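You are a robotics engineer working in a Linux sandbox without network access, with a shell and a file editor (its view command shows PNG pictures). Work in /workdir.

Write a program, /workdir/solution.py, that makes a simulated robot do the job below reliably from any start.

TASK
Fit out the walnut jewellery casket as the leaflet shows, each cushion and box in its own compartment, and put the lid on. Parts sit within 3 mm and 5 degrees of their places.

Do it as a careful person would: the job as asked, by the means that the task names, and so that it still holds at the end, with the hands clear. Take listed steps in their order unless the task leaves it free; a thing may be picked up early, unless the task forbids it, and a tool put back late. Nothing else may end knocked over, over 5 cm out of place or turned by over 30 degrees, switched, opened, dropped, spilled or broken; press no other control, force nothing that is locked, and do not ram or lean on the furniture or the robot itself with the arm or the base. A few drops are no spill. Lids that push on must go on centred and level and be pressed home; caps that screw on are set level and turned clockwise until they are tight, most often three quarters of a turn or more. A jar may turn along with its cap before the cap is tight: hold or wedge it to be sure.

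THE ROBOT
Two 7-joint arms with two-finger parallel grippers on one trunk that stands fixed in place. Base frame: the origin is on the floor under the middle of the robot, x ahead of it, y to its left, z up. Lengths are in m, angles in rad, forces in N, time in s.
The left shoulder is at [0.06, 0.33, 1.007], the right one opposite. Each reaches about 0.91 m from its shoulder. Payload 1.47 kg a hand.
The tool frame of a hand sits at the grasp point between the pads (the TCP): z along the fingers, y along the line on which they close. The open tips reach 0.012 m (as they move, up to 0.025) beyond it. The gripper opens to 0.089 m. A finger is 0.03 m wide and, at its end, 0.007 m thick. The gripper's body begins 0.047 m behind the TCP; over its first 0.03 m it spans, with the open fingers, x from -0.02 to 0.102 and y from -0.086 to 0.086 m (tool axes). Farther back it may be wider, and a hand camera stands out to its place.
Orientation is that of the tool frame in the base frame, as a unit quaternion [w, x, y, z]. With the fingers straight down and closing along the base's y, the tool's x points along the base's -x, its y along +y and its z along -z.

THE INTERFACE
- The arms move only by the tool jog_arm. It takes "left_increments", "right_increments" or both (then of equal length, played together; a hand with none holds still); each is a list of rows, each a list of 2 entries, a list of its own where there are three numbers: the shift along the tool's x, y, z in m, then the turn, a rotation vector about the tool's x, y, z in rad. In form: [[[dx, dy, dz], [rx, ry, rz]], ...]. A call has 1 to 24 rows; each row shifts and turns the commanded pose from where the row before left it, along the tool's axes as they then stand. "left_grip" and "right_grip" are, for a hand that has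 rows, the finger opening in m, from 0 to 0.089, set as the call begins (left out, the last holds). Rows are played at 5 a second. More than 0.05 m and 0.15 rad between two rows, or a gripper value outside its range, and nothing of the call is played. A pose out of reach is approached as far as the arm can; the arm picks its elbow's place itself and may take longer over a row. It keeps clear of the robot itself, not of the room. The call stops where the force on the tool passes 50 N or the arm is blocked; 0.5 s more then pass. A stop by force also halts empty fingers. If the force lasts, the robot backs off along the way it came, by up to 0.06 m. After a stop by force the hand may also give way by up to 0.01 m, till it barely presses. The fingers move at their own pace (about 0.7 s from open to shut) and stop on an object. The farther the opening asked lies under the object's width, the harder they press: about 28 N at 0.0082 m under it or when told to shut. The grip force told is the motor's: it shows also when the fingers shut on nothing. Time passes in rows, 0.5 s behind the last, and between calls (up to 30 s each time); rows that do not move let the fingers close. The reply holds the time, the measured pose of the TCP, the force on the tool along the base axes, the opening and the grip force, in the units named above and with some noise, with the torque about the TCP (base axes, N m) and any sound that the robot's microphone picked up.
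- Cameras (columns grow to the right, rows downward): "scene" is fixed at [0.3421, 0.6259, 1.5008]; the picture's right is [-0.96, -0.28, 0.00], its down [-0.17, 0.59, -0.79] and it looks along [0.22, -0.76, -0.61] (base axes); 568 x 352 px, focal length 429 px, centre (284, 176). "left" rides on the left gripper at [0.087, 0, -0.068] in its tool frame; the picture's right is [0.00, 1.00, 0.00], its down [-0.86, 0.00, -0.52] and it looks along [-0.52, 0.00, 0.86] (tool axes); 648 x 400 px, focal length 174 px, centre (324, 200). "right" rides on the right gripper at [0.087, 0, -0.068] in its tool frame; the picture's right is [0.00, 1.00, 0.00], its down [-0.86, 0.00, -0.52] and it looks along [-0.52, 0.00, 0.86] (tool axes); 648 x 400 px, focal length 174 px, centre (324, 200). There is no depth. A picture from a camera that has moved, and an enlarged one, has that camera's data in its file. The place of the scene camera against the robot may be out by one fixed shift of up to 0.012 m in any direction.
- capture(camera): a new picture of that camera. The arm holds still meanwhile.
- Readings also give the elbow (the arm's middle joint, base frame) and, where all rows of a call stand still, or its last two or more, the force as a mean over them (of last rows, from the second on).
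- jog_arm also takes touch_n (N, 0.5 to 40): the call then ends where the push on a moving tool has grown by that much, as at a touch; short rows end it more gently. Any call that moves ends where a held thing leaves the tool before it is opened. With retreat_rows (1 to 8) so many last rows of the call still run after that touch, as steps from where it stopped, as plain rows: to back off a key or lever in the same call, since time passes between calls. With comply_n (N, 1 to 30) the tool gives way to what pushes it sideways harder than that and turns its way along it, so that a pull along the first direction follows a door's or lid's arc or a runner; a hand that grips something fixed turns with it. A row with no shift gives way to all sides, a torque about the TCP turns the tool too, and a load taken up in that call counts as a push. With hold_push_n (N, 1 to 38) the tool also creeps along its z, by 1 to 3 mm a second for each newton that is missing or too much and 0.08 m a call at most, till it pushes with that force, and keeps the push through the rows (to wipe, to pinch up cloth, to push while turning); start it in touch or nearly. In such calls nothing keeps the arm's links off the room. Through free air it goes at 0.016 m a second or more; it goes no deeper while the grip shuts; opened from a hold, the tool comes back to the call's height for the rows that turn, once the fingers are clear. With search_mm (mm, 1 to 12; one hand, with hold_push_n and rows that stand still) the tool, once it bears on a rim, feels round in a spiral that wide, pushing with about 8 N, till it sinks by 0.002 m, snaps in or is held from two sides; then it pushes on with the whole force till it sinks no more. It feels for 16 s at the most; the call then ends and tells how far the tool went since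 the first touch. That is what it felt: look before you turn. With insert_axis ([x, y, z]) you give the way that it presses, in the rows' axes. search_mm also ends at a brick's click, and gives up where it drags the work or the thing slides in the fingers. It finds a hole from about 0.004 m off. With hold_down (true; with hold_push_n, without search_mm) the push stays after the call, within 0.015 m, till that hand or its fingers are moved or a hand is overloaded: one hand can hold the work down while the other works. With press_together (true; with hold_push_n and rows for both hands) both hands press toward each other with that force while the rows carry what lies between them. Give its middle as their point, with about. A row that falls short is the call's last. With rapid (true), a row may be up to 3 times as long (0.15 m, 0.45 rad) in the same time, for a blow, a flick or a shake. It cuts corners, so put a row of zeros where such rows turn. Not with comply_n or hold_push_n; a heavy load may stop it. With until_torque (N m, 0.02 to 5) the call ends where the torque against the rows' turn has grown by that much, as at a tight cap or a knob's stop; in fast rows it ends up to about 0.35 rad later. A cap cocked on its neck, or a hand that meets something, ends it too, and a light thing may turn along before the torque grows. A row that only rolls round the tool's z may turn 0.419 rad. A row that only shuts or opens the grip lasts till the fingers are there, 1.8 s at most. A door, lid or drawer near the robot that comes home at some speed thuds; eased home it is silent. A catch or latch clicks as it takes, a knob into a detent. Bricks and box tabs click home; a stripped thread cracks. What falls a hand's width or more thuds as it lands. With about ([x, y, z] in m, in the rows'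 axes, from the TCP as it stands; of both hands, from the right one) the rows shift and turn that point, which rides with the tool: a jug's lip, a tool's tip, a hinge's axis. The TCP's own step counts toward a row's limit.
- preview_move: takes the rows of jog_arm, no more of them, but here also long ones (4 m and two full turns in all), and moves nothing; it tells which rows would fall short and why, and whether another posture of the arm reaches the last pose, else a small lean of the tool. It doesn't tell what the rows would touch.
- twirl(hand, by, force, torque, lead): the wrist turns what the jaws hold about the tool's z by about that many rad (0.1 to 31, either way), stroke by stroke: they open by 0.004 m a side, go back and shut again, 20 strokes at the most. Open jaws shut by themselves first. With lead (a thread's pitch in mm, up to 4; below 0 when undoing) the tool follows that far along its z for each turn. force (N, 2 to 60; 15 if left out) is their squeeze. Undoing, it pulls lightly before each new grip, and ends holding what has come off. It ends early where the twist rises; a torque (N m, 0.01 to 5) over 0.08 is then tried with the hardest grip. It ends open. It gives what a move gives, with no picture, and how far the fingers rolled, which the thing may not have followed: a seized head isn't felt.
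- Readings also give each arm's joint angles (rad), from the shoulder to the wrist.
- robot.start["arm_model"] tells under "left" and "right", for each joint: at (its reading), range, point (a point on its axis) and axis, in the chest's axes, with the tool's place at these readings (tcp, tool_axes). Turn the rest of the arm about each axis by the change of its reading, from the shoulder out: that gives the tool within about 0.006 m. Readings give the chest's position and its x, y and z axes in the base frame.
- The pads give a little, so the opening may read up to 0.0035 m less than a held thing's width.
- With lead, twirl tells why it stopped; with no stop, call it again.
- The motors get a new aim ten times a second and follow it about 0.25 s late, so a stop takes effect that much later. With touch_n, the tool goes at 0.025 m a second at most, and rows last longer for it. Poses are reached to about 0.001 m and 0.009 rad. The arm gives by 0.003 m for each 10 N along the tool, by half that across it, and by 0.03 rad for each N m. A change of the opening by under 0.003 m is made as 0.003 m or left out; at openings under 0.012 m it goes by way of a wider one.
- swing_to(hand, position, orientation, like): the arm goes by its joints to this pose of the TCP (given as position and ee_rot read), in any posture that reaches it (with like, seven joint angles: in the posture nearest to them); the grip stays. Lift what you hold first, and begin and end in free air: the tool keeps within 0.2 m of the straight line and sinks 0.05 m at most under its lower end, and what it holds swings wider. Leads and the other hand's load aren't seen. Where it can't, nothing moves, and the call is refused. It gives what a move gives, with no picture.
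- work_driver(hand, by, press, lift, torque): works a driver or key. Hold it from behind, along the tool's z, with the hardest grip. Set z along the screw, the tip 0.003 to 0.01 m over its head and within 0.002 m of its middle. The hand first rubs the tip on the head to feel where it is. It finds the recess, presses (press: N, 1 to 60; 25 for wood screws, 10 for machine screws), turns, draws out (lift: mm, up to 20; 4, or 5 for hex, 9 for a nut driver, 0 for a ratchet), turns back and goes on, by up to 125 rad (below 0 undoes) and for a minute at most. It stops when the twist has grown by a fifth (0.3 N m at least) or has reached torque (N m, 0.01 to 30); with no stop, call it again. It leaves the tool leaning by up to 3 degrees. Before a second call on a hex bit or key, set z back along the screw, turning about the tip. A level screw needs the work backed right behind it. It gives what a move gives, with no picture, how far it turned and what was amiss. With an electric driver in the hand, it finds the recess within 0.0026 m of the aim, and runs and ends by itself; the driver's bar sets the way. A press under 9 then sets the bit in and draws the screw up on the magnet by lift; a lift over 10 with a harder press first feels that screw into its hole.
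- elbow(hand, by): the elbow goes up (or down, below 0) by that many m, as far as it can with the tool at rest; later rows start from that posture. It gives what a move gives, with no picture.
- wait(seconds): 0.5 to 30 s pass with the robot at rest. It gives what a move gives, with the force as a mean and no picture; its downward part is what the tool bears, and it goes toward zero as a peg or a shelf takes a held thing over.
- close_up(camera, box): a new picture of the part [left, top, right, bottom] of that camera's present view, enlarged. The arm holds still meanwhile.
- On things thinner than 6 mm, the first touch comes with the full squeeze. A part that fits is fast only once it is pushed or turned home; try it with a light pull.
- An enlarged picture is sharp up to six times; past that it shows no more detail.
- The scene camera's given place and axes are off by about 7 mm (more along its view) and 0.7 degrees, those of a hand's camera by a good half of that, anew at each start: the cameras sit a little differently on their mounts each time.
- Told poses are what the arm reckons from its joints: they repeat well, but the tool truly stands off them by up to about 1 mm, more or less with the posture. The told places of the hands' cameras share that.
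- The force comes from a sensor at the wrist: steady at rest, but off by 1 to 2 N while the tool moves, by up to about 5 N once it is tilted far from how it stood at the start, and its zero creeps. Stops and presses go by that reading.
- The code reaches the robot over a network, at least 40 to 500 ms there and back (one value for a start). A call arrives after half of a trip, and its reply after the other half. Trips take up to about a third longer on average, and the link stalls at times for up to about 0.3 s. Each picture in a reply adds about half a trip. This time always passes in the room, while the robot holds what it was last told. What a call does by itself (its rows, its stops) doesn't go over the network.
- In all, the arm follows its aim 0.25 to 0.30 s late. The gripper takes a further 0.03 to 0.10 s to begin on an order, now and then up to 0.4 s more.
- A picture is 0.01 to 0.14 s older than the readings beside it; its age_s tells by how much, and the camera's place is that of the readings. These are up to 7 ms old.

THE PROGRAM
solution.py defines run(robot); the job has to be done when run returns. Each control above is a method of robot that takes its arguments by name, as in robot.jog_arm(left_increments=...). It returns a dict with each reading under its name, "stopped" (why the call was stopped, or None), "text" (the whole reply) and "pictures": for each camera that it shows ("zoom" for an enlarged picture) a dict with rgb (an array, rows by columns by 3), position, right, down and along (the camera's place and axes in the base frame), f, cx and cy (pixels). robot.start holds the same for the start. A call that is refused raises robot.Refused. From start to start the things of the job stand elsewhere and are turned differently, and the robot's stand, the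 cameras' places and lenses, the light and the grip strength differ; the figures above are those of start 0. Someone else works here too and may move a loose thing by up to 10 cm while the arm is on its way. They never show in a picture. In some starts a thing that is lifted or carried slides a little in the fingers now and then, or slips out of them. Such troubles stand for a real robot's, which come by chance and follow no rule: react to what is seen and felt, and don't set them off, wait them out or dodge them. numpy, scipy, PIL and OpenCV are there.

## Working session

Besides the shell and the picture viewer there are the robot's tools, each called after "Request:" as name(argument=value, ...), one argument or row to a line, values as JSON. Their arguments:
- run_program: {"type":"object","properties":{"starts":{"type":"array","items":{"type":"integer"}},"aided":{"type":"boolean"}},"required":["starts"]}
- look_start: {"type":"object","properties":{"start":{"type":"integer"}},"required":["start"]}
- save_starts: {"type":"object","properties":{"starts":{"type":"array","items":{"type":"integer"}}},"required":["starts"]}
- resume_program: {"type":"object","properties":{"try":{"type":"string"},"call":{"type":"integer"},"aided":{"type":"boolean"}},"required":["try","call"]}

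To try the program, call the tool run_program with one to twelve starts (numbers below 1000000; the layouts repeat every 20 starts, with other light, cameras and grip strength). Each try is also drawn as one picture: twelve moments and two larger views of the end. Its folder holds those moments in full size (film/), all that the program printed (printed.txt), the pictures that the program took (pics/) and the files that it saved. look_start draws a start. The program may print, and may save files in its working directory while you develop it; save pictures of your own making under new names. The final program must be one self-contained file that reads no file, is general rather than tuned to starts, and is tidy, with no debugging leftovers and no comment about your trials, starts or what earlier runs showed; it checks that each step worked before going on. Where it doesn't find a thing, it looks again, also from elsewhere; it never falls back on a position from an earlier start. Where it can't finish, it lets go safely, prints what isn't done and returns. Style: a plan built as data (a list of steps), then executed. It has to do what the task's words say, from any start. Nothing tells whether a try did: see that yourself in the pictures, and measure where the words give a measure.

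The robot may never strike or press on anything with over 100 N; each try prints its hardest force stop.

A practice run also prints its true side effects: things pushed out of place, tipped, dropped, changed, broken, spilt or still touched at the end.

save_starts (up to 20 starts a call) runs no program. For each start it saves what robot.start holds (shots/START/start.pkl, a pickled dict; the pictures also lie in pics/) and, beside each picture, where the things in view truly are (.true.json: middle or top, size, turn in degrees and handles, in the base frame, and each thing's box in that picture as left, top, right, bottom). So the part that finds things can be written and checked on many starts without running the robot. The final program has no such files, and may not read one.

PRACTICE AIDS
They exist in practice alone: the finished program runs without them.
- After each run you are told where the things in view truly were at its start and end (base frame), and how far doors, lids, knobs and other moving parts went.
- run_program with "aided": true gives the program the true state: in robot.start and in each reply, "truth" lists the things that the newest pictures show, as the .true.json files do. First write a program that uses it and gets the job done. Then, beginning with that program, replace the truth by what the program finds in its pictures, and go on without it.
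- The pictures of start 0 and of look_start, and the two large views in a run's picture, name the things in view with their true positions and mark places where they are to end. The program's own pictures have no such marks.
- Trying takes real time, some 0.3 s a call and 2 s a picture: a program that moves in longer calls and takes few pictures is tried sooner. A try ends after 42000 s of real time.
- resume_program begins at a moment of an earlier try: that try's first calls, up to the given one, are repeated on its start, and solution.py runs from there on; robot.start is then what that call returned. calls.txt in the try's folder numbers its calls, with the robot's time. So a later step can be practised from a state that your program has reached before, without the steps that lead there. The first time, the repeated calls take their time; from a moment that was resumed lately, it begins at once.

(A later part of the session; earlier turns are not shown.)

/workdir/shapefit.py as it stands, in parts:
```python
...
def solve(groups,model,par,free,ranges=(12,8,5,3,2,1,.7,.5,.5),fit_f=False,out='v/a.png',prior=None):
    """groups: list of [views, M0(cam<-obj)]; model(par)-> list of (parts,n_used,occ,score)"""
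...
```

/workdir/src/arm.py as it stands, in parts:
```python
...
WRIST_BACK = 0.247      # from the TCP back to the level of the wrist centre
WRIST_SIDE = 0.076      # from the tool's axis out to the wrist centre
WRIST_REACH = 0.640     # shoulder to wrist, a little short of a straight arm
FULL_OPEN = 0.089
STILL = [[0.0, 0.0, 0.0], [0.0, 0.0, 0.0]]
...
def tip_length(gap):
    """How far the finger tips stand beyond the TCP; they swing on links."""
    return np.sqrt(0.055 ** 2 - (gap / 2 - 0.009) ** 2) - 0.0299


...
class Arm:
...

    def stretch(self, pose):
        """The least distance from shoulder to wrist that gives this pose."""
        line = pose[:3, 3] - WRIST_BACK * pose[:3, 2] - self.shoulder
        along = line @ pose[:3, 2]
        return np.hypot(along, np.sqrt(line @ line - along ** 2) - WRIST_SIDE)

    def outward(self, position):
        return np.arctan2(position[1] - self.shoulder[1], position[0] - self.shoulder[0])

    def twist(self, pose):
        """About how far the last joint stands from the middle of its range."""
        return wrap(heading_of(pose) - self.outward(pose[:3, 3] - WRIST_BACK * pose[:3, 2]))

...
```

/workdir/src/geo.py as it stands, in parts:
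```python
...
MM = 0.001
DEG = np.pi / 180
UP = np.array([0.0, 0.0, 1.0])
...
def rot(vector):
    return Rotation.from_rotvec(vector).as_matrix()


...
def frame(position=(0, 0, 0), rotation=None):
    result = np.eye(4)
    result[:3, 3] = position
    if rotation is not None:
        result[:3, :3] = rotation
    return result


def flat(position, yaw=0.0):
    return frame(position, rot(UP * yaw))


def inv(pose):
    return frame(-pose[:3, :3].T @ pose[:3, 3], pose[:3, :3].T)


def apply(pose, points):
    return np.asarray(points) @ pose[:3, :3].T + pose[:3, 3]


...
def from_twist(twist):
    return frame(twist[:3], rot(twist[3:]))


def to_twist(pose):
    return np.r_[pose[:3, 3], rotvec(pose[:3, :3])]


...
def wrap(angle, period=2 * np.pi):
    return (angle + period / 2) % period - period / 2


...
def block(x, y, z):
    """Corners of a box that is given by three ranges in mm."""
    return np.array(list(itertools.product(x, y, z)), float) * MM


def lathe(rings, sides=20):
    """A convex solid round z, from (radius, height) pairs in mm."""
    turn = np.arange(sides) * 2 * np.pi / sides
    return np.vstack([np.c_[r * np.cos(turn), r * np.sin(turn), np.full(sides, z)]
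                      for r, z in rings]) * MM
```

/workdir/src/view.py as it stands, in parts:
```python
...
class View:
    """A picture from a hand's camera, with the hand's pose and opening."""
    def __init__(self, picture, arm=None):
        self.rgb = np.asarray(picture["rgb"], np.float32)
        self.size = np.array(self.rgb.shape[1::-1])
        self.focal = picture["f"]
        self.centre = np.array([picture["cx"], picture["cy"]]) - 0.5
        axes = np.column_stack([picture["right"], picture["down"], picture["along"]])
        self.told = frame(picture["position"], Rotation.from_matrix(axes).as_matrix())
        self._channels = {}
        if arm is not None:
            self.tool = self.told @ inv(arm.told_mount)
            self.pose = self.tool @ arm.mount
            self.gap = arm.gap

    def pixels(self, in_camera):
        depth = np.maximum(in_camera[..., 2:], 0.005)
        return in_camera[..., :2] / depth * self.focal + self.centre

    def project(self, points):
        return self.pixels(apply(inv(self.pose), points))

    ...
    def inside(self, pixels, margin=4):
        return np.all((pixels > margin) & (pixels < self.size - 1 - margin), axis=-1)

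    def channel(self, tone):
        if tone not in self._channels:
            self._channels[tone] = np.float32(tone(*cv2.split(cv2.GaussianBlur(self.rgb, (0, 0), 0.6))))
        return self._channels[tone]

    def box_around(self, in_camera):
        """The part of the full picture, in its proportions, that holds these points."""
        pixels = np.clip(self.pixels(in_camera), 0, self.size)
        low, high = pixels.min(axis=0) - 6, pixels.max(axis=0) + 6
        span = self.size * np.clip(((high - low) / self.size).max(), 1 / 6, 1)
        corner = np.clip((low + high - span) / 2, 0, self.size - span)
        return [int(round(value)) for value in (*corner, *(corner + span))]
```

View /workdir/v/a.png

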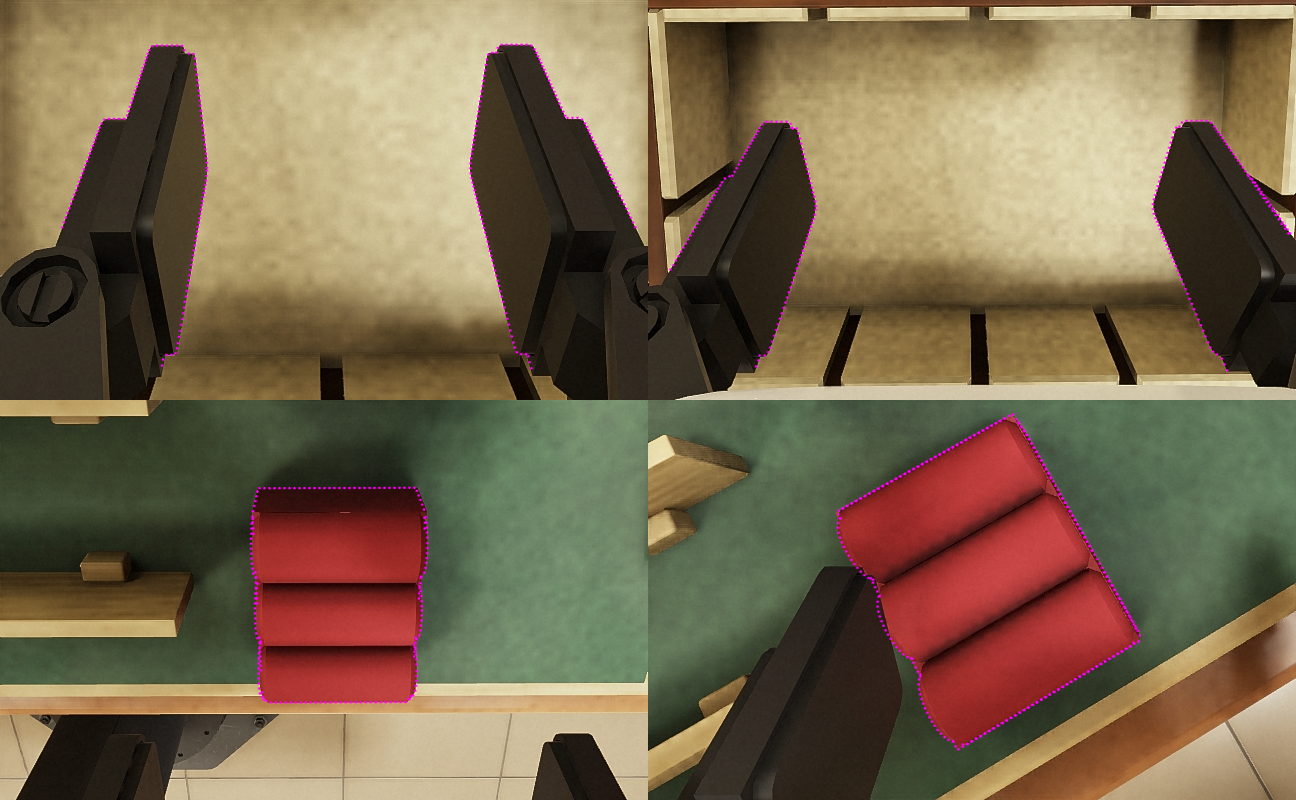

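```bash
cd /workdir
cat > src/parts.py <<'E'
# --------------------------------------------------------------------------
# Shapes and colours. Measures are in mm, from the middle of a thing's foot.
# The casket's x runs away from the robot, its y to the robot's left.
# --------------------------------------------------------------------------

class Solid:
    """A box in space, for questions of clearance and of what hides what."""

    def __init__(self, corners, pose=None):
        low, high = corners.min(axis=0), corners.max(axis=0)
        self.half = (high - low) / 2
        self.to_own = frame(-(high + low) / 2) @ (np.eye(4) if pose is None else inv(pose))

    def distance(self, points):
        beyond = np.abs(apply(self.to_own, points)) - self.half
        return np.linalg.norm(np.maximum(beyond, 0), axis=-1) + np.minimum(beyond.max(axis=-1), 0)

    def hides(self, eye, points):
        eye = apply(self.to_own, eye)
        ray = apply(self.to_own, points) - eye + 1e-12
        half = self.half - 0.2 * MM
        one, other = (-half - eye) / ray, (half - eye) / ray
        enter, leave = np.minimum(one, other).max(axis=1), np.maximum(one, other).min(axis=1)
        return (enter < leave) & (enter < 1) & (leave > 0)


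# A tone is a weighted sum of the logarithms of red, green and blue. It is
# higher on the thing that it is made for than on what lies round that thing.
BRIGHT = (0, 1, 0)
DARK = (0, -1, 0)
MAPLE = (1, 0, 0)
WALNUT = (1, -1.5, 0)
BRASS = (0, 0, -1)
RED = (0.7, -1, 0.3)
BLUE = (-0.3, -0.7, 1)
TEAL = (-1, 0.3, 0.7)
YELLOW = (0.2, 1, -1)
WHITE = (-0.3, 0, 1.3)


@dataclass
class Patch:
    """Convex bodies of one tone, whose joint outline shows in a picture."""
    bodies: list
    tone: tuple
    contrast: float = 0.15
    fill: list = field(default_factory=list)        # alike in tone, but not outlined
    screens: list = field(default_factory=list)     # own boxes that may hide the outline


@dataclass(eq=False)
class Kind:
    name: str
    form: str
    patches: list
    face: list          # the blocks that show from above, all at one height
    bulk: list          # the blocks that it takes up
    hue: tuple = None   # middle and half width, in degrees

    @property
    def corners(self):
        return np.vstack(self.bulk)


RIM, FLOOR, DIVIDER_HEIGHT, BOARD_THICKNESS = 44, 6, 30, 12
BOARD = block((-140, 90), (-430, 370), (-BOARD_THICKNESS, 0))


def ring(outer, inner, z):
    """The four bars of a rectangular frame, from its outer and inner half sizes."""
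    return ([block((s * inner[0], s * outer[0]), (-outer[1], outer[1]), z) for s in (-1, 1)]
            + [block((-outer[0], outer[0]), (s * inner[1], s * outer[1]), z) for s in (-1, 1)])


def slab(half_x, half_y, *heights):
    return block((-half_x, half_x), (-half_y, half_y), heights)


def make_casket():
    def lining(wall, end, slots):
        cuts = [-end] + [at + s * 3.1 for at in slots for s in (-1, 1)] + [end]
        return [np.vstack([block((s * wall, s * (wall - 4)), (a, b), (FLOOR, RIM - 1.5)),
                           block((s * wall, s * (wall - 2.5)),
                                 (a + 1.5 * (a > -end), b - 1.5 * (b < end)), (RIM,))])
                for s in (-1, 1) for a, b in zip(cuts[::2], cuts[1::2])]

    panels = lining(64, 101.5, (-50, 0, 50)) + [p[:, [1, 0, 2]] for p in lining(101.5, 64, (0,))]
    cream = Patch(panels, BRIGHT, 0.25, [slab(64, 101.5, FLOOR)], ring((71, 108.5), (64, 101.5), (0, RIM)))
    return Kind("casket", "casket", [cream], [slab(64, 101.5, RIM)],
                ring((71, 108.5), (60, 97.5), (0, RIM)) + [slab(71, 108.5, 0, FLOOR)])


def make_divider(name, half, notches, web):
    """A divider runs along its x; `web` is the height range that its notches leave."""
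    cuts = [-half] + [at + s * 3.2 for at in notches for s in (-1, 1)] + [half]
    spans = list(zip(cuts[::2], cuts[1::2]))
    bodies = [block(span, (-2.5, 2.5), (0, 30)) for span in spans] + [slab(half, 2.5, *web)]
    top = [block(span, (-2.5, 2.5), (30,)) for span in (spans if web[0] == 0 else [(-half, half)])]
    return Kind(name, "divider", [Patch(bodies, MAPLE, 0.08), Patch(top, BRIGHT, 0.08)],
                top, [slab(half, 2.5, 0, 30)], (45, 25))


def make_cushion(name, tone, hue):
    roll = lathe([(7.25, -21.5), (9.25, -19.5), (9.25, 19.5), (7.25, 21.5)], 24)[:, [0, 2, 1]]
    bodies = [np.vstack([slab(27.75, 21.5, 1.5, 21), slab(26.25, 20, 0)])]
    bodies += [roll + np.array([x, 0, 20.25]) * MM for x in (-18.5, 0, 18.5)]
    return Kind(name, "cushion", [Patch(bodies, tone, 0.2)], [slab(27.75, 21.5, 20)],
                [slab(27.75, 21.5, 0, 29.5)], hue)


def make_box(name, tone, hue):
    top = np.vstack([slab(27.75, 21.5, 17), slab(23.75, 17.5, 19.5)])
    body = np.vstack([top, slab(27.75, 21.5, 1.8), slab(26, 19.7, 0)])
    knob = lathe([(6.4, 19.5), (6.4, 29.3), (5.2, 30.5)])
    patches = [Patch([body], tone, 0.15, [knob]), Patch([top], BRIGHT, 0.08, [knob]), Patch([knob], BRASS, 0.2)]
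    return Kind(name, "box", patches, [slab(27.75, 21.5, 17)],
                [slab(27.75, 21.5, 0, 19.5), slab(6.4, 6.4, 0, 30.5)], hue)


def make_lid():
    bars = ring((71, 108.5), (56, 93.5), (6, 13)) + [slab(56, 7, 8, 13)]
    lip = ring((58.5, 96), (55.5, 93), (0, 6))
    knob = slab(11, 11, 13, 36)
    return Kind("lid", "lid", [Patch(bars + lip, WALNUT, 0.25, screens=[knob])],
                ring((71, 108.5), (56, 93.5), (12,)) + [slab(56, 7, 12)],
                [slab(71, 108.5, 0, 13), knob], (20, 25))


CASKET = make_casket()
LONG_DIVIDER = make_divider("long divider", 101, (-50, 0, 50), (0, 15))
SHORT_DIVIDER = make_divider("short divider", 63.5, (0,), (15.5, 30))
RED_CUSHION = make_cushion("red cushion", RED, (357, 17))
BLUE_CUSHION = make_cushion("blue cushion", BLUE, (225, 25))
TEAL_BOX = make_box("teal box", TEAL, (172, 26))
YELLOW_BOX = make_box("yellow box", YELLOW, (53, 13))
WHITE_BOX = make_box("white box", WHITE, None)
LID = make_lid()


def finger_patch(gap):
    """The two fingers as the hand's camera sees them, in the tool frame."""
    inner, tip = gap / MM / 2 + 0.1, tip_length(gap) / MM

    def plate(half, y, back, front, radius):
        arc = np.linspace(0, np.pi / 2, 5)
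        rounded = [(s * (half - radius + radius * np.cos(a)), side, tip + front - radius + radius * np.sin(a))
                   for s in (-1, 1) for side in y for a in arc]
        return np.vstack([np.array(rounded) * MM, block((-half, half), y, (tip + back,))])

    bodies, links = [], []
    for s in (-1, 1):
        bodies += [plate(14.8, s * (inner + np.array([0, 2.0])), -38, -0.6, 3.0),
                   plate(16.0, s * (inner + np.array([2.0, 6.9])), -42, 1.3, 5.1),
                   plate(7.8, s * (inner + np.array([6.9, 13.9])), -45, -8.4, 4.0)]
        links.append(block((-17, 17), (s * (inner - 1), s * (inner + 22)), (tip - 75, tip - 33)))
    return Patch(bodies, DARK, 0.3, links)


def hand_blocks(gap):
    """Boxes round the fingers and round the rest of the hand, in the tool frame."""
    inner, tip = gap / MM / 2, tip_length(gap) / MM
    fingers = []
    rest = [block((-24, 24), (-52, 52), (-80, -47)), block((-40, 40), (-52, 52), (-200, -80)),
            block((-62, -30), (-17, 17), (-125, -73)), block((70, 105), (-25, 25), (-95, -50))]
    for s in (-1, 1):
        fingers += [block((-16, 16), (s * inner, s * (inner + 7.2)), (tip - 42, tip)),
                    block((-8, 8), (s * inner, s * (inner + 14.2)), (tip - 42, tip - 8))]
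        rest += [block((-17, 17), (s * (inner + 3), s * (inner + 20)), (tip - 56, tip - 38)),
                 block((-17, 17), (s * (inner + 12), s * min(inner + 51, 87)), (-85, tip - 54))]
    return fingers, rest
E
cat > src/fit.py <<'E'
# --------------------------------------------------------------------------
# Finding things: a template gives a rough place, the outline an exact one
# --------------------------------------------------------------------------

@dataclass
class Fit:
    pose: np.ndarray
    quality: float      # the share of the visible outline that lies on an edge
    seen: float         # the share of the outline that is in sight


def tone_of(rgb, tone):
    return np.log(np.maximum(rgb, 0) + 20) @ np.array(tone, np.float32)


def outline(view, patch, pose, screens):
    """Points on a patch's outline (own frame), their normals in the picture, and which show."""
    to_camera = inv(view.pose) @ pose
    hulls, points, normals, owners = [], [], [], []
    for number, body in enumerate(patch.bodies + patch.fill):
        pixels = view.pixels(apply(to_camera, body))
        first = cv2.convexHull(np.float32(pixels), returnPoints=False)[:, 0]
        second = np.roll(first, -1)
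        sides = pixels[second] - pixels[first]
        lengths = np.linalg.norm(sides, axis=1) + 1e-9
        outward = np.c_[sides[:, 1], -sides[:, 0]] / lengths[:, None]
        hulls.append((outward, (outward * pixels[first]).sum(axis=1)))
        if number < len(patch.bodies):
            marks = np.r_[0, np.cumsum(lengths)]
            spacing = max(4.0, marks[-1] / 160)
            along = np.arange(min(spacing, marks[-1]) / 2, marks[-1], spacing)
            side = np.searchsorted(marks, along) - 1
            share = ((along - marks[side]) / lengths[side])[:, None]
            points.append(body[first[side]] * (1 - share) + body[second[side]] * share)
            normals.append(outward[side])
            owners.append(np.full(len(side), number))
    points, normals, owners = np.vstack(points), np.vstack(normals), np.concatenate(owners)
    pixels = view.pixels(apply(to_camera, points))
    free = np.ones(len(points), bool)
    for number, (outward, limit) in enumerate(hulls):
        free &= (((pixels + 2.5 * normals) @ outward.T - limit).max(axis=1) > 0) | (owners == number)
    points, normals, pixels = points[free], normals[free], pixels[free]
    shown = view.inside(pixels)
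    placed = apply(pose, points)
    for screen in [Solid(own, pose) for own in patch.screens] + screens:
        shown &= ~screen.hides(view.pose[:3, 3], placed)
    return points, normals, shown


def find_edges(view, patch, pixels, normals, reach):
    """Along each normal, the offset to the likeliest edge and whether it is a clear one."""
    offsets = np.arange(-np.ceil(reach) - 3, np.ceil(reach) + 3.1, 0.5)
    rgb = 0
    for aside in (-1.5, 0, 1.5):
        line = np.float32((pixels + aside * normals[:, ::-1] * [1, -1])[:, None]
                          + normals[:, None] * offsets[:, None])
        rgb = rgb + cv2.remap(view.rgb, line[..., 0], line[..., 1], cv2.INTER_LINEAR,
                              borderMode=cv2.BORDER_REPLICATE) / 3
    slope = np.linalg.norm(gaussian_filter1d(rgb, 1.6, axis=1, order=1), axis=2)
    tone = tone_of(gaussian_filter1d(rgb, 1.0, axis=1), patch.tone)
    drop = tone[:, :-8] - tone[:, 8:]
    before, here, after = slope[:, 3:-5], slope[:, 4:-4], slope[:, 5:-3]
    offsets = offsets[4:-4]
    merit = np.minimum(drop, 3 * patch.contrast) * np.exp(-(offsets / reach) ** 2)
    merit[(here < before) | (here <= after) | (drop < patch.contrast)] = 0
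    best = np.arange(len(pixels)), merit.argmax(axis=1)
    bend = np.minimum(before[best] - 2 * here[best] + after[best], -1e-6)
    return offsets[best[1]] + np.clip(0.25 * (before[best] - after[best]) / bend, -0.5, 0.5), merit[best] > 0


def fit_outline(views, patches, pose, spread, screens=(), reaches=(4, 2.5, 1.5, 1, 0.7), about=None):
    """Move a model until its outline lies on the edges in the pictures.

    `spread` is how far the pose may be off: three shifts in mm and three turns
    in degrees, in the frame `about`. `reaches` are the search widths in mm.
    """
    about = pose if about is None else about
    in_about = inv(about) @ pose
    spread = np.array(spread) * [MM, MM, MM, DEG, DEG, DEG]
    moved = about
    quality = seen = 0.0
    for reach in reaches:
        rows, misses, scales, qualities, sights = [], [], [], [], []
        for view in views:
            to_camera = inv(view.pose) @ moved
            good = shown_count = total = 0
            for patch in patches:
                points, normals, shown = outline(view, patch, moved @ in_about, [*screens, *view.hand])
                total += len(points)
                shown_count += shown.sum()
                if shown.sum() < 3:
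                    continue
                points, normals = apply(in_about, points[shown]), normals[shown]
                in_camera = apply(to_camera, points)
                zoom = view.focal / np.maximum(in_camera[:, 2], 0.02)
                per_mm = np.median(zoom) * MM
                offset, clear = find_edges(view, patch, view.pixels(in_camera), normals, max(2.0, reach * per_mm))
                good += (clear & (np.abs(offset) < max(1.2, 0.6 * per_mm))).sum()
                lift = -(normals * in_camera[:, :2]).sum(axis=1) / np.maximum(in_camera[:, 2], 0.02)
                pull = (np.c_[normals, lift] * zoom[:, None]) @ to_camera[:3, :3]
                rows.append(np.c_[pull, np.cross(points, pull)][clear] * spread)
                misses.append(offset[clear])
                scales.append(np.full(clear.sum(), max(0.6, 0.35 * reach * per_mm)))
            sights.append(shown_count / max(total, 1))
            if sights[-1] > 0.2:
                qualities.append(good / shown_count)
        if not qualities or sum(map(len, misses)) < 8:
            return Fit(pose, 0.0, max(sights))
        quality, seen = min(qualities), max(sights)
        rows, misses, scales = np.vstack(rows), np.concatenate(misses), np.concatenate(scales)
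        so_far = to_twist(inv(about) @ moved) / spread
        step = np.zeros(6)
        for _ in range(6):
            weight = 1 / (scales ** 2 + (misses - rows @ step) ** 2) / 6
            step = np.linalg.solve(rows.T @ (rows * weight[:, None]) + np.eye(6),
                                   rows.T @ (misses * weight) - so_far)
        moved = moved @ from_twist(step * spread)
    return Fit(moved @ in_about, quality, seen)


def template(kind, yaw, cell):
    """Weights that sum a tone over a thing's face, less the tone just outside it."""
    band = 4 * MM if kind.form == "divider" else 6 * MM
    faces = [apply(flat((0, 0, 0), yaw), face)[:, :2] / cell for face in kind.face]
    half = (np.abs(np.vstack(faces)).max(axis=0) + band / cell + 2).astype(int)
    fine = np.zeros((2 * half[::-1] + 1) * 3, np.uint8)
    for face in faces:
        cv2.fillConvexPoly(fine, cv2.convexHull(np.int32(((face + half) * 3 + 1) * 16)), 1, shift=4)
    away = cv2.distanceTransform(1 - fine, cv2.DIST_L2, 3)
    around = (away > 0) & (away < 3 * band / cell)
    weights = np.float32(fine / fine.sum() - around / around.sum())
    return cv2.resize(weights, tuple(2 * half + 1), interpolation=cv2.INTER_AREA) * 9


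def rough_places(view, kind, base, area, yaws, count):
    """Where a level thing may stand in `area` of the frame `base`: (score, pose), best first."""
    cell = 2 * MM
    low, high = area.min(axis=0), area.max(axis=0)
    xs, ys = np.meshgrid(np.arange(low[0], high[0], cell), np.arange(low[1], high[1], cell))
    grid = np.dstack([xs, ys, np.full(xs.shape, kind.face[0][0, 2])])
    pixels = np.float32(view.project(apply(base, grid)))
    rgb = cv2.remap(cv2.GaussianBlur(view.rgb, (0, 0), 0.8), pixels[..., 0], pixels[..., 1],
                    cv2.INTER_LINEAR, borderMode=cv2.BORDER_REPLICATE)
    tone = tone_of(rgb, kind.patches[0].tone)
    scores = np.array([cv2.filter2D(tone, -1, template(kind, yaw, cell), borderType=cv2.BORDER_REPLICATE)
                       for yaw in yaws])
    best = scores.max(axis=0) * view.inside(pixels)
    rows, columns = np.nonzero((best == cv2.dilate(best, np.ones((17, 17)))) & (best > 0.15))
    order = np.argsort(-best[rows, columns])[:count]
    return [(best[r, c], base @ flat((xs[r, c], ys[r, c], 0), yaws[scores[:, r, c].argmax()]))
            for r, c in zip(rows[order], columns[order])]


def has_colour(view, kind, pose, screens=()):
    """Whether most of the face that should show at this pose has the kind's colour."""
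    shares = np.array(list(itertools.product(np.linspace(0.15, 0.85, 6), repeat=2)))
    points = apply(pose, np.vstack([face.min(axis=0) + np.ptp(face, axis=0) * np.c_[shares, shares[:, 0]]
                                    for face in kind.face]))
    pixels = view.project(points)
    shown = view.inside(pixels)
    for screen in [*screens, *view.hand]:
        shown &= ~screen.hides(view.pose[:3, 3], points)
    if shown.sum() < 6:
        return False
    columns, rows = np.round(pixels[shown]).astype(int).T
    hue, saturation, value = cv2.cvtColor(view.rgb[None, rows, columns] / 255, cv2.COLOR_RGB2HSV)[0].T
    if kind.hue is None:
        return np.mean((saturation < 0.28) & (value > 0.5)) > 0.6
    least = 0.12 if kind.form == "divider" else 0.35
    return np.mean((np.abs(wrap(hue - kind.hue[0], 360)) < kind.hue[1]) & (saturation > least)) > 0.6
E
python3 - <<'E'
s=open('src/view.py').read()
a=s.index("    def channel"); b=s.index("    def box_around")
s=s[:a]+s[b:]
s=s.replace("        self._channels = {}\n","")
s=s.replace("            self.gap = arm.gap\n","""            self.gap = arm.gap
            fingers, rest = hand_blocks(arm.gap)
            self.hand = [Solid(corners, self.tool) for corners in fingers + rest
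                         if corners[:, 0].min() < 0]
""")
open('src/view.py','w').write(s)

s=open('src/arm.py').read()
a=s.index("    def stretch"); b=s.index("    def outward")
s=s[:a]+'''    def strain(self, pose):
        """How near a pose comes to the arm's limits: 0 is easy, over 1 is out of bounds."""
        axis = pose[:3, 2]
        line = pose[:3, 3] - WRIST_BACK * axis - self.shoulder
        across = line - (line @ axis) * axis
        wrist = line - WRIST_SIDE * across / np.linalg.norm(across)
        span = np.linalg.norm(wrist)
        droop = np.arccos(np.clip((FOREARM ** 2 + span ** 2 - UPPER_ARM ** 2) / (2 * FOREARM * span), -1, 1))
        pitch = np.arcsin(wrist[2] / span) - droop - FOREARM_SKEW
        bearing = np.arctan2(wrist[1], wrist[0])
        forearm = rot(UP * bearing) @ [np.cos(pitch), 0, np.sin(pitch)] @ pose[:3, :3]
        roll, bend = abs(np.arctan2(forearm[1], forearm[0])), np.arccos(forearm[2])
        return max(0.0, 1 + (span - WRIST_REACH) / 0.04, 1 + (roll - 2.5) / 0.8,
                   1 + (abs(self.twist(pose)) - 2.5) / 0.8, 1 + (0.4 - bend) / 0.3)

'''+s[b:]
s=s.replace("FULL_OPEN =","UPPER_ARM, FOREARM, FOREARM_SKEW = 0.298, 0.351, 0.222\nFULL_OPEN =",1)
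open('src/arm.py','w').write(s)
E
cat > src/dev.py <<'E'
import pickle
_n=[0]
def keep(v,name):
    d={k:x for k,x in v.__dict__.items() if k!='hand'}; d['rgb']=v.rgb.astype('u1')
    pickle.dump(d,open(name+'.pkl','wb')); return v
def load(name,mount=None):
    v=View.__new__(View); v.__dict__=pickle.load(open(name,'rb')); v.rgb=v.rgb.astype('f4')
    if mount is not None: v.pose=v.told@mount
    f,r=hand_blocks(v.gap); v.hand=[Solid(c,v.tool) for c in f+r if c[:,0].min()<0]; return v
def show(a,tag=''):
    print(tag,a.side,a.pose[:3,3].round(4),'F',a.force,'T',a.torque,'gap',a.gap,a.squeeze,'q7',a.roll,a.stopped)
def tw(p): return (to_twist(p)/[MM,MM,MM,DEG,DEG,DEG]).round(2).tolist()
def draw(v,items,screens=()):
    im=v.rgb.astype('u1')[:,:,::-1].copy()
    for patches,pose in items:
        for pa in patches:
            P,N,S=outline(v,pa,pose,[*screens,*v.hand])
            for u in v.project(apply(pose,P[S])): cv2.circle(im,tuple((u*16).astype(int)),9,(255,0,255),-1,cv2.LINE_AA,4)
    return im
E
cat > lib.py <<'E'
import os
for _m in 'geo parts view fit arm bench grasp job dev'.split():
    if os.path.exists(f'/workdir/src/{_m}.py'): exec(compile(open(f'/workdir/src/{_m}.py').read(),f'src/{_m}.py','exec'))
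E
cat > t1.py <<'E'
from lib import *
import time
d=pickle.load(open('shots/1/start.pkl','rb'))
class Rb: start=d
for side in ('left','right'):
    a=Arm(Rb,side)
    for i in range(5):
        v=load(f'runs/005_start1/{side}_cal{i}.pkl'); pose=v.tool; self=a
        import inspect
        axis = pose[:3, 2]
        line = pose[:3, 3] - WRIST_BACK * axis - self.shoulder
        across = line - (line @ axis) * axis
        wrist = line - WRIST_SIDE * across / np.linalg.norm(across)
        span = np.linalg.norm(wrist)
        droop = np.arccos(np.clip((FOREARM ** 2 + span ** 2 - UPPER_ARM ** 2) / (2 * FOREARM * span), -1, 1))
        pitch = np.arcsin(wrist[2] / span) - droop - FOREARM_SKEW
        bearing = np.arctan2(wrist[1], wrist[0])
        forearm = rot(UP * bearing) @ [np.cos(pitch), 0, np.sin(pitch)] @ pose[:3, :3]
        print(side,i,round(np.arctan2(forearm[1], forearm[0]),2), round(np.arccos(forearm[2]),2),round(span,3))
a=Arm(Rb,'right'); a.mount=a.told_mount@from_twist(np.array([-3.6,3.6,-2.8,-.2,.1,.03])/[1e3,1e3,1e3,57.3,57.3,57.3])
for f in ('runs/004_start1/v0.pkl','runs/002_start1/c1.pkl','runs/004_start1/v4.pkl'):
  v=View(pickle.load(open(f,'rb'))['pictures']['right'],a)
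  C=flat([.6273,.0451,.838],.0235); items=[]; print(f)
  for k in (CASKET,LONG_DIVIDER,SHORT_DIVIDER,RED_CUSHION,BLUE_CUSHION,TEAL_BOX,YELLOW_BOX,WHITE_BOX,LID):
    t=time.time()
    yaws=np.arange(84,97,2)*DEG if k.form=='divider' else np.arange(0,180,10 if k.form in('box','cushion') else 4)*DEG
    for s,p in rough_places(v,k,C,block((-220,200),(-600,560),(0,)),yaws,8):
        if k.hue!=None and not has_colour(v,k,p) or k is WHITE_BOX and not has_colour(v,k,p): continue
        F=fit_outline([v],k.patches,p,(8,8,.5,.5,.5,10),reaches=(6,4,2.5,1.5,1))
        if F.quality>.4: print('  ',k.name,round(float(s),2),tw(inv(C)@F.pose),round(F.quality,2),round(F.seen,2))
E
time python3 t1.py
```

```text
left 0 1.12 0.54 0.437
left 1 -1.55 0.86 0.483
left 2 1.75 1.04 0.513
left 3 0.18 0.97 0.468
left 4 2.87 0.44 0.349
right 0 -1.16 0.64 0.487
right 1 1.41 0.83 0.516
right 2 -1.73 1.17 0.567
right 3 -0.27 1.03 0.512
right 4 -2.67 0.4 0.398
runs/004_start1/v0.pkl
   casket 0.58 [0.24, 17.94, -0.14, -0.07, -0.09, 0.01] 0.5 0.9
   long divider 0.51 [13.48, -235.96, 0.05, -0.27, -0.01, 90.18] 0.55 0.92
   long divider 0.51 [13.28, -182.7, -0.02, 0.0, -0.13, 90.08] 0.51 1.0
   long divider 0.43 [13.61, -283.38, -0.01, -0.21, -0.09, 90.13] 0.53 0.72
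   long divider 0.4 [-41.74, -184.52, -0.04, 0.07, -0.04, 89.93] 0.54 1.0
   long divider 0.4 [-41.67, -257.47, 0.01, -0.04, -0.04, 90.09] 0.58 0.84
   long divider 0.38 [-96.71, -242.4, -0.04, 0.1, 0.08, 89.91] 0.58 0.9
   long divider 0.35 [65.46, -254.7, -0.11, -0.26, -0.23, 90.1] 0.91 0.81
   long divider 0.34 [-96.73, -182.58, -0.09, 0.16, 0.05, 90.0] 0.7 0.77
   short divider 0.79 [13.32, -220.02, -0.02, -0.0, -0.09, 90.05] 0.83 1.0
   short divider 0.65 [-41.77, -219.86, -0.02, 0.06, -0.05, 89.99] 0.78 1.0
   short divider 0.57 [-96.63, -219.93, -0.05, 0.14, -0.04, 89.87] 0.92 1.0
   short divider 0.38 [-116.92, -22.42, -0.03, -0.04, -0.04, 90.03] 0.76 0.89
   short divider 0.36 [-116.92, 2.28, -0.04, -0.05, -0.04, 90.05] 0.68 1.0
   short divider 0.36 [-117.02, -215.61, -0.0, -0.06, -0.01, 89.87] 0.76 0.84
   short divider 0.3 [-65.85, 12.13, 0.01, -0.11, -0.12, 89.98] 0.74 0.89
   short divider 0.3 [65.31, -237.81, -0.01, -0.19, -0.07, 90.04] 0.83 1.0
   blue cushion 0.33 [-6.55, -325.12, 0.04, -0.0, 0.0, 0.11] 0.82 0.6
   white box 0.57 [-105.53, 317.43, -0.01, -0.04, -0.08, 112.76] 0.95 1.0
   white box 0.57 [-97.36, 296.96, 0.04, -0.05, -0.09, 111.57] 0.49 1.0
   lid 0.29 [10.09, 255.07, -0.73, -0.2, 0.01, 0.02] 0.72 0.88
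   lid 0.2 [10.03, 341.02, -0.41, 0.11, 0.04, 0.05] 0.6 0.59
runs/002_start1/c1.pkl
   casket 0.56 [-0.14, -0.16, 0.09, -0.01, 0.02, 0.03] 0.94 0.65
   casket 0.52 [-0.01, 26.82, -0.01, -0.03, -0.01, 0.28] 0.41 0.67
   long divider 0.36 [-95.55, -248.99, 0.0, -0.15, -0.17, 91.16] 0.61 1.0
   long divider 0.35 [-137.4, 77.34, 0.03, 0.01, -0.03, 89.96] 0.91 1.0
   long divider 0.33 [-137.39, 19.08, 0.02, -0.01, -0.0, 90.03] 0.9 1.0
   long divider 0.33 [-96.75, -189.59, -0.01, -0.02, -0.1, 90.08] 0.45 1.0
   long divider 0.3 [-137.39, -280.36, 0.04, 0.02, 0.11, 89.95] 0.97 1.0
   long divider 0.29 [-137.46, 183.22, 0.03, -0.0, -0.05, 90.12] 0.76 1.0
   long divider 0.28 [-41.9, -182.9, -0.01, -0.0, -0.02, 89.91] 0.52 1.0
   short divider 0.52 [-96.73, -220.51, -0.01, -0.07, -0.07, 90.08] 0.9 1.0
   short divider 0.48 [-41.94, -220.46, -0.01, -0.0, -0.03, 90.18] 0.82 1.0
   short divider 0.38 [12.95, -220.3, -0.01, 0.03, -0.03, 90.16] 0.97 1.0
   short divider 0.38 [-137.57, 27.32, 0.02, 0.06, 0.07, 90.05] 0.93 1.0
   short divider 0.35 [-137.44, 116.58, 0.02, 0.01, -0.0, 89.99] 0.92 1.0
   short divider 0.33 [-137.49, -318.78, 0.03, 0.07, 0.12, 89.92] 0.98 1.0
   short divider 0.32 [-137.47, -274.43, 0.04, 0.06, 0.12, 89.89] 0.96 1.0
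   short divider 0.29 [-137.4, -123.45, 0.01, 0.02, 0.02, 90.05] 0.98 1.0
   red cushion 0.45 [-97.57, -319.32, 0.04, 0.01, -0.04, 0.83] 0.58 1.0
   red cushion 0.45 [-97.22, -326.04, -0.04, -0.0, -0.04, 0.34] 0.94 1.0
   red cushion 0.28 [19.3, -411.74, -0.04, -0.02, 0.02, 44.4] 0.9 1.0
   blue cushion 0.67 [-69.12, -435.08, -0.02, -0.01, -0.02, 99.01] 0.65 1.0
   blue cushion 0.32 [-7.51, -325.31, -0.06, -0.01, -0.0, -0.77] 0.81 1.0
   teal box 0.49 [-108.29, 99.74, -0.01, -0.01, -0.02, 89.95] 0.97 1.0
   white box 0.54 [117.86, -149.7, -0.01, 0.04, 0.03, 91.09] 0.41 0.87
   white box 0.51 [115.38, 149.64, -0.01, 0.0, 0.0, 78.93] 0.43 0.91
   lid 0.29 [9.32, 254.44, -0.12, -0.16, 0.26, -0.17] 0.85 0.98
   lid 0.2 [5.63, 152.95, -0.02, -0.07, -0.11, 176.29] 0.44 0.97
runs/004_start1/v4.pkl
   long divider 0.33 [-96.73, -181.38, 0.0, -0.05, -0.04, 89.85] 0.49 0.34
   long divider 0.29 [-41.96, -205.85, 0.02, -0.19, -0.45, 90.22] 0.52 0.93
   long divider 0.28 [12.94, -198.51, -0.08, -0.24, -0.28, 90.25] 0.59 0.85
   long divider 0.28 [13.2, -258.73, -0.1, -0.34, -0.22, 90.13] 0.58 1.0
   long divider 0.26 [-131.94, -321.4, -0.06, 0.11, 0.05, 89.93] 0.46 0.67
   long divider 0.23 [-41.84, -236.91, -0.09, -0.29, -0.33, 90.15] 0.52 1.0
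   short divider 0.58 [-96.88, -223.51, -0.01, -0.06, -0.06, 90.03] 0.92 0.37
   short divider 0.49 [-41.93, -220.75, -0.19, -0.44, 0.05, 89.92] 0.93 1.0
   short divider 0.47 [13.12, -220.51, -0.25, -0.53, 0.17, 89.8] 0.94 1.0
   short divider 0.46 [-132.02, -339.15, -0.07, 0.14, 0.12, 89.83] 0.58 0.94
   short divider 0.21 [64.99, -219.13, -0.13, -0.21, -0.28, 90.34] 0.8 1.0
   short divider 0.18 [65.22, -269.89, -0.11, -0.31, -0.29, 90.2] 0.77 1.0
   red cushion 0.66 [-96.87, -325.4, -0.09, 0.08, 0.01, -0.06] 0.96 0.9
   red cushion 0.43 [19.58, -411.53, 0.08, 0.03, 0.0, 45.47] 0.92 1.0
   blue cushion 0.75 [-68.37, -436.3, -0.04, -0.08, -0.07, 100.45] 0.6 1.0
   blue cushion 0.44 [-6.75, -325.29, -0.03, 0.05, -0.03, -0.09] 0.73 1.0
real	0m7.179s
user	0m6.555s
sys	0m0.311s
```

```bash
cd /workdir && cat > t2.py <<'E'
from lib import *
import json,collections
S=collections.defaultdict(list)
for s in range(20):
    d=pickle.load(open(f'shots/{s}/start.pkl','rb'))
    class Rb: start=d
    T=json.load(open(f'shots/{s}/pics/000_scene.true.json'))['things']
    L=T[0]; C=flat(np.array(L['centre'])-[0,0,.015],(L['yaw']+90)*DEG)@frame([-.0655,.254,0])
    pts={}
    for x,n in zip(T[4:11],'red red blue blue white yellow teal'.split()):
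        pts.setdefault(n,[]).append(apply(flat(x['centre'],x['yaw']*DEG),block((-12,12),(-17,17),(4 if 'box' in x['name'] else 10,))))
    pts['mat']=[apply(C,block((-105,-115),(-120,-70,40),(0,)))]; pts['cream']=[apply(C,block((20,40),(-30,0,30),(6,)))]
    pts['walnut']=[apply(C,block((-71,),(-60,-40,40,60),(22,)))]; pts['table']=[apply(C,block((-50,0),(500,520),(-12,)))]
    for side in('left','right'):
        v=View(d['pictures'][side],Arm(Rb,side))
        for n,Ps in pts.items():
          for P in Ps:
            u=v.project(P)
            if not v.inside(u).all() or any(h.hides(v.pose[:3,3],P).any() for h in v.hand): continue
            u=u.round().astype(int); c=np.median(v.rgb[u[:,1],u[:,0]],0)
            S[n].append(np.r_[cv2.cvtColor(np.float32([[c/255]]),cv2.COLOR_RGB2HSV)[0,0],c])
for n,a in S.items():
    a=np.array(a)
    if n in('red','white'): a[:,0]=wrap(a[:,0],360)
    print(n,len(a),*[k+str(np.percentile(a[:,i],[0,10,50,90,100]).round(2 if i else 0).tolist()) for i,k in enumerate('HSV')])
E
python3 t2.py
```

```text
red 76 H[-1.0, -0.0, 1.0, 6.0, 12.0] S[0.54, 0.61, 0.68, 0.76, 0.8] V[0.47, 0.55, 0.7, 0.83, 0.97]
blue 75 H[220.0, 224.0, 227.0, 236.0, 333.0] S[0.14, 0.43, 0.54, 0.6, 0.63] V[0.31, 0.43, 0.61, 0.67, 0.85]
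white 38 H[0.0, 32.0, 40.0, 60.0, 74.0] S[0.0, 0.04, 0.12, 0.28, 0.35] V[0.36, 0.76, 0.95, 1.0, 1.0]
yellow 38 H[46.0, 50.0, 53.0, 59.0, 62.0] S[0.45, 0.58, 0.67, 0.73, 0.8] V[0.54, 0.84, 0.94, 1.0, 1.0]
teal 39 H[118.0, 167.0, 171.0, 175.0, 178.0] S[0.33, 0.47, 0.53, 0.6, 0.66] V[0.48, 0.53, 0.69, 0.8, 0.86]
mat 40 H[76.0, 89.0, 102.0, 130.0, 183.0] S[0.13, 0.23, 0.29, 0.35, 0.56] V[0.26, 0.3, 0.38, 0.46, 0.53]
cream 26 H[34.0, 38.0, 43.0, 51.0, 60.0] S[0.12, 0.2, 0.26, 0.32, 0.35] V[0.72, 0.79, 0.88, 0.96, 1.0]
walnut 35 H[19.0, 20.0, 22.0, 24.0, 39.0] S[0.43, 0.77, 0.82, 0.86, 0.89] V[0.11, 0.13, 0.18, 0.23, 0.3]
table 37 H[27.0, 29.0, 31.0, 35.0, 37.0] S[0.45, 0.52, 0.57, 0.62, 0.65] V[0.47, 0.74, 0.85, 0.95, 1.0]
```

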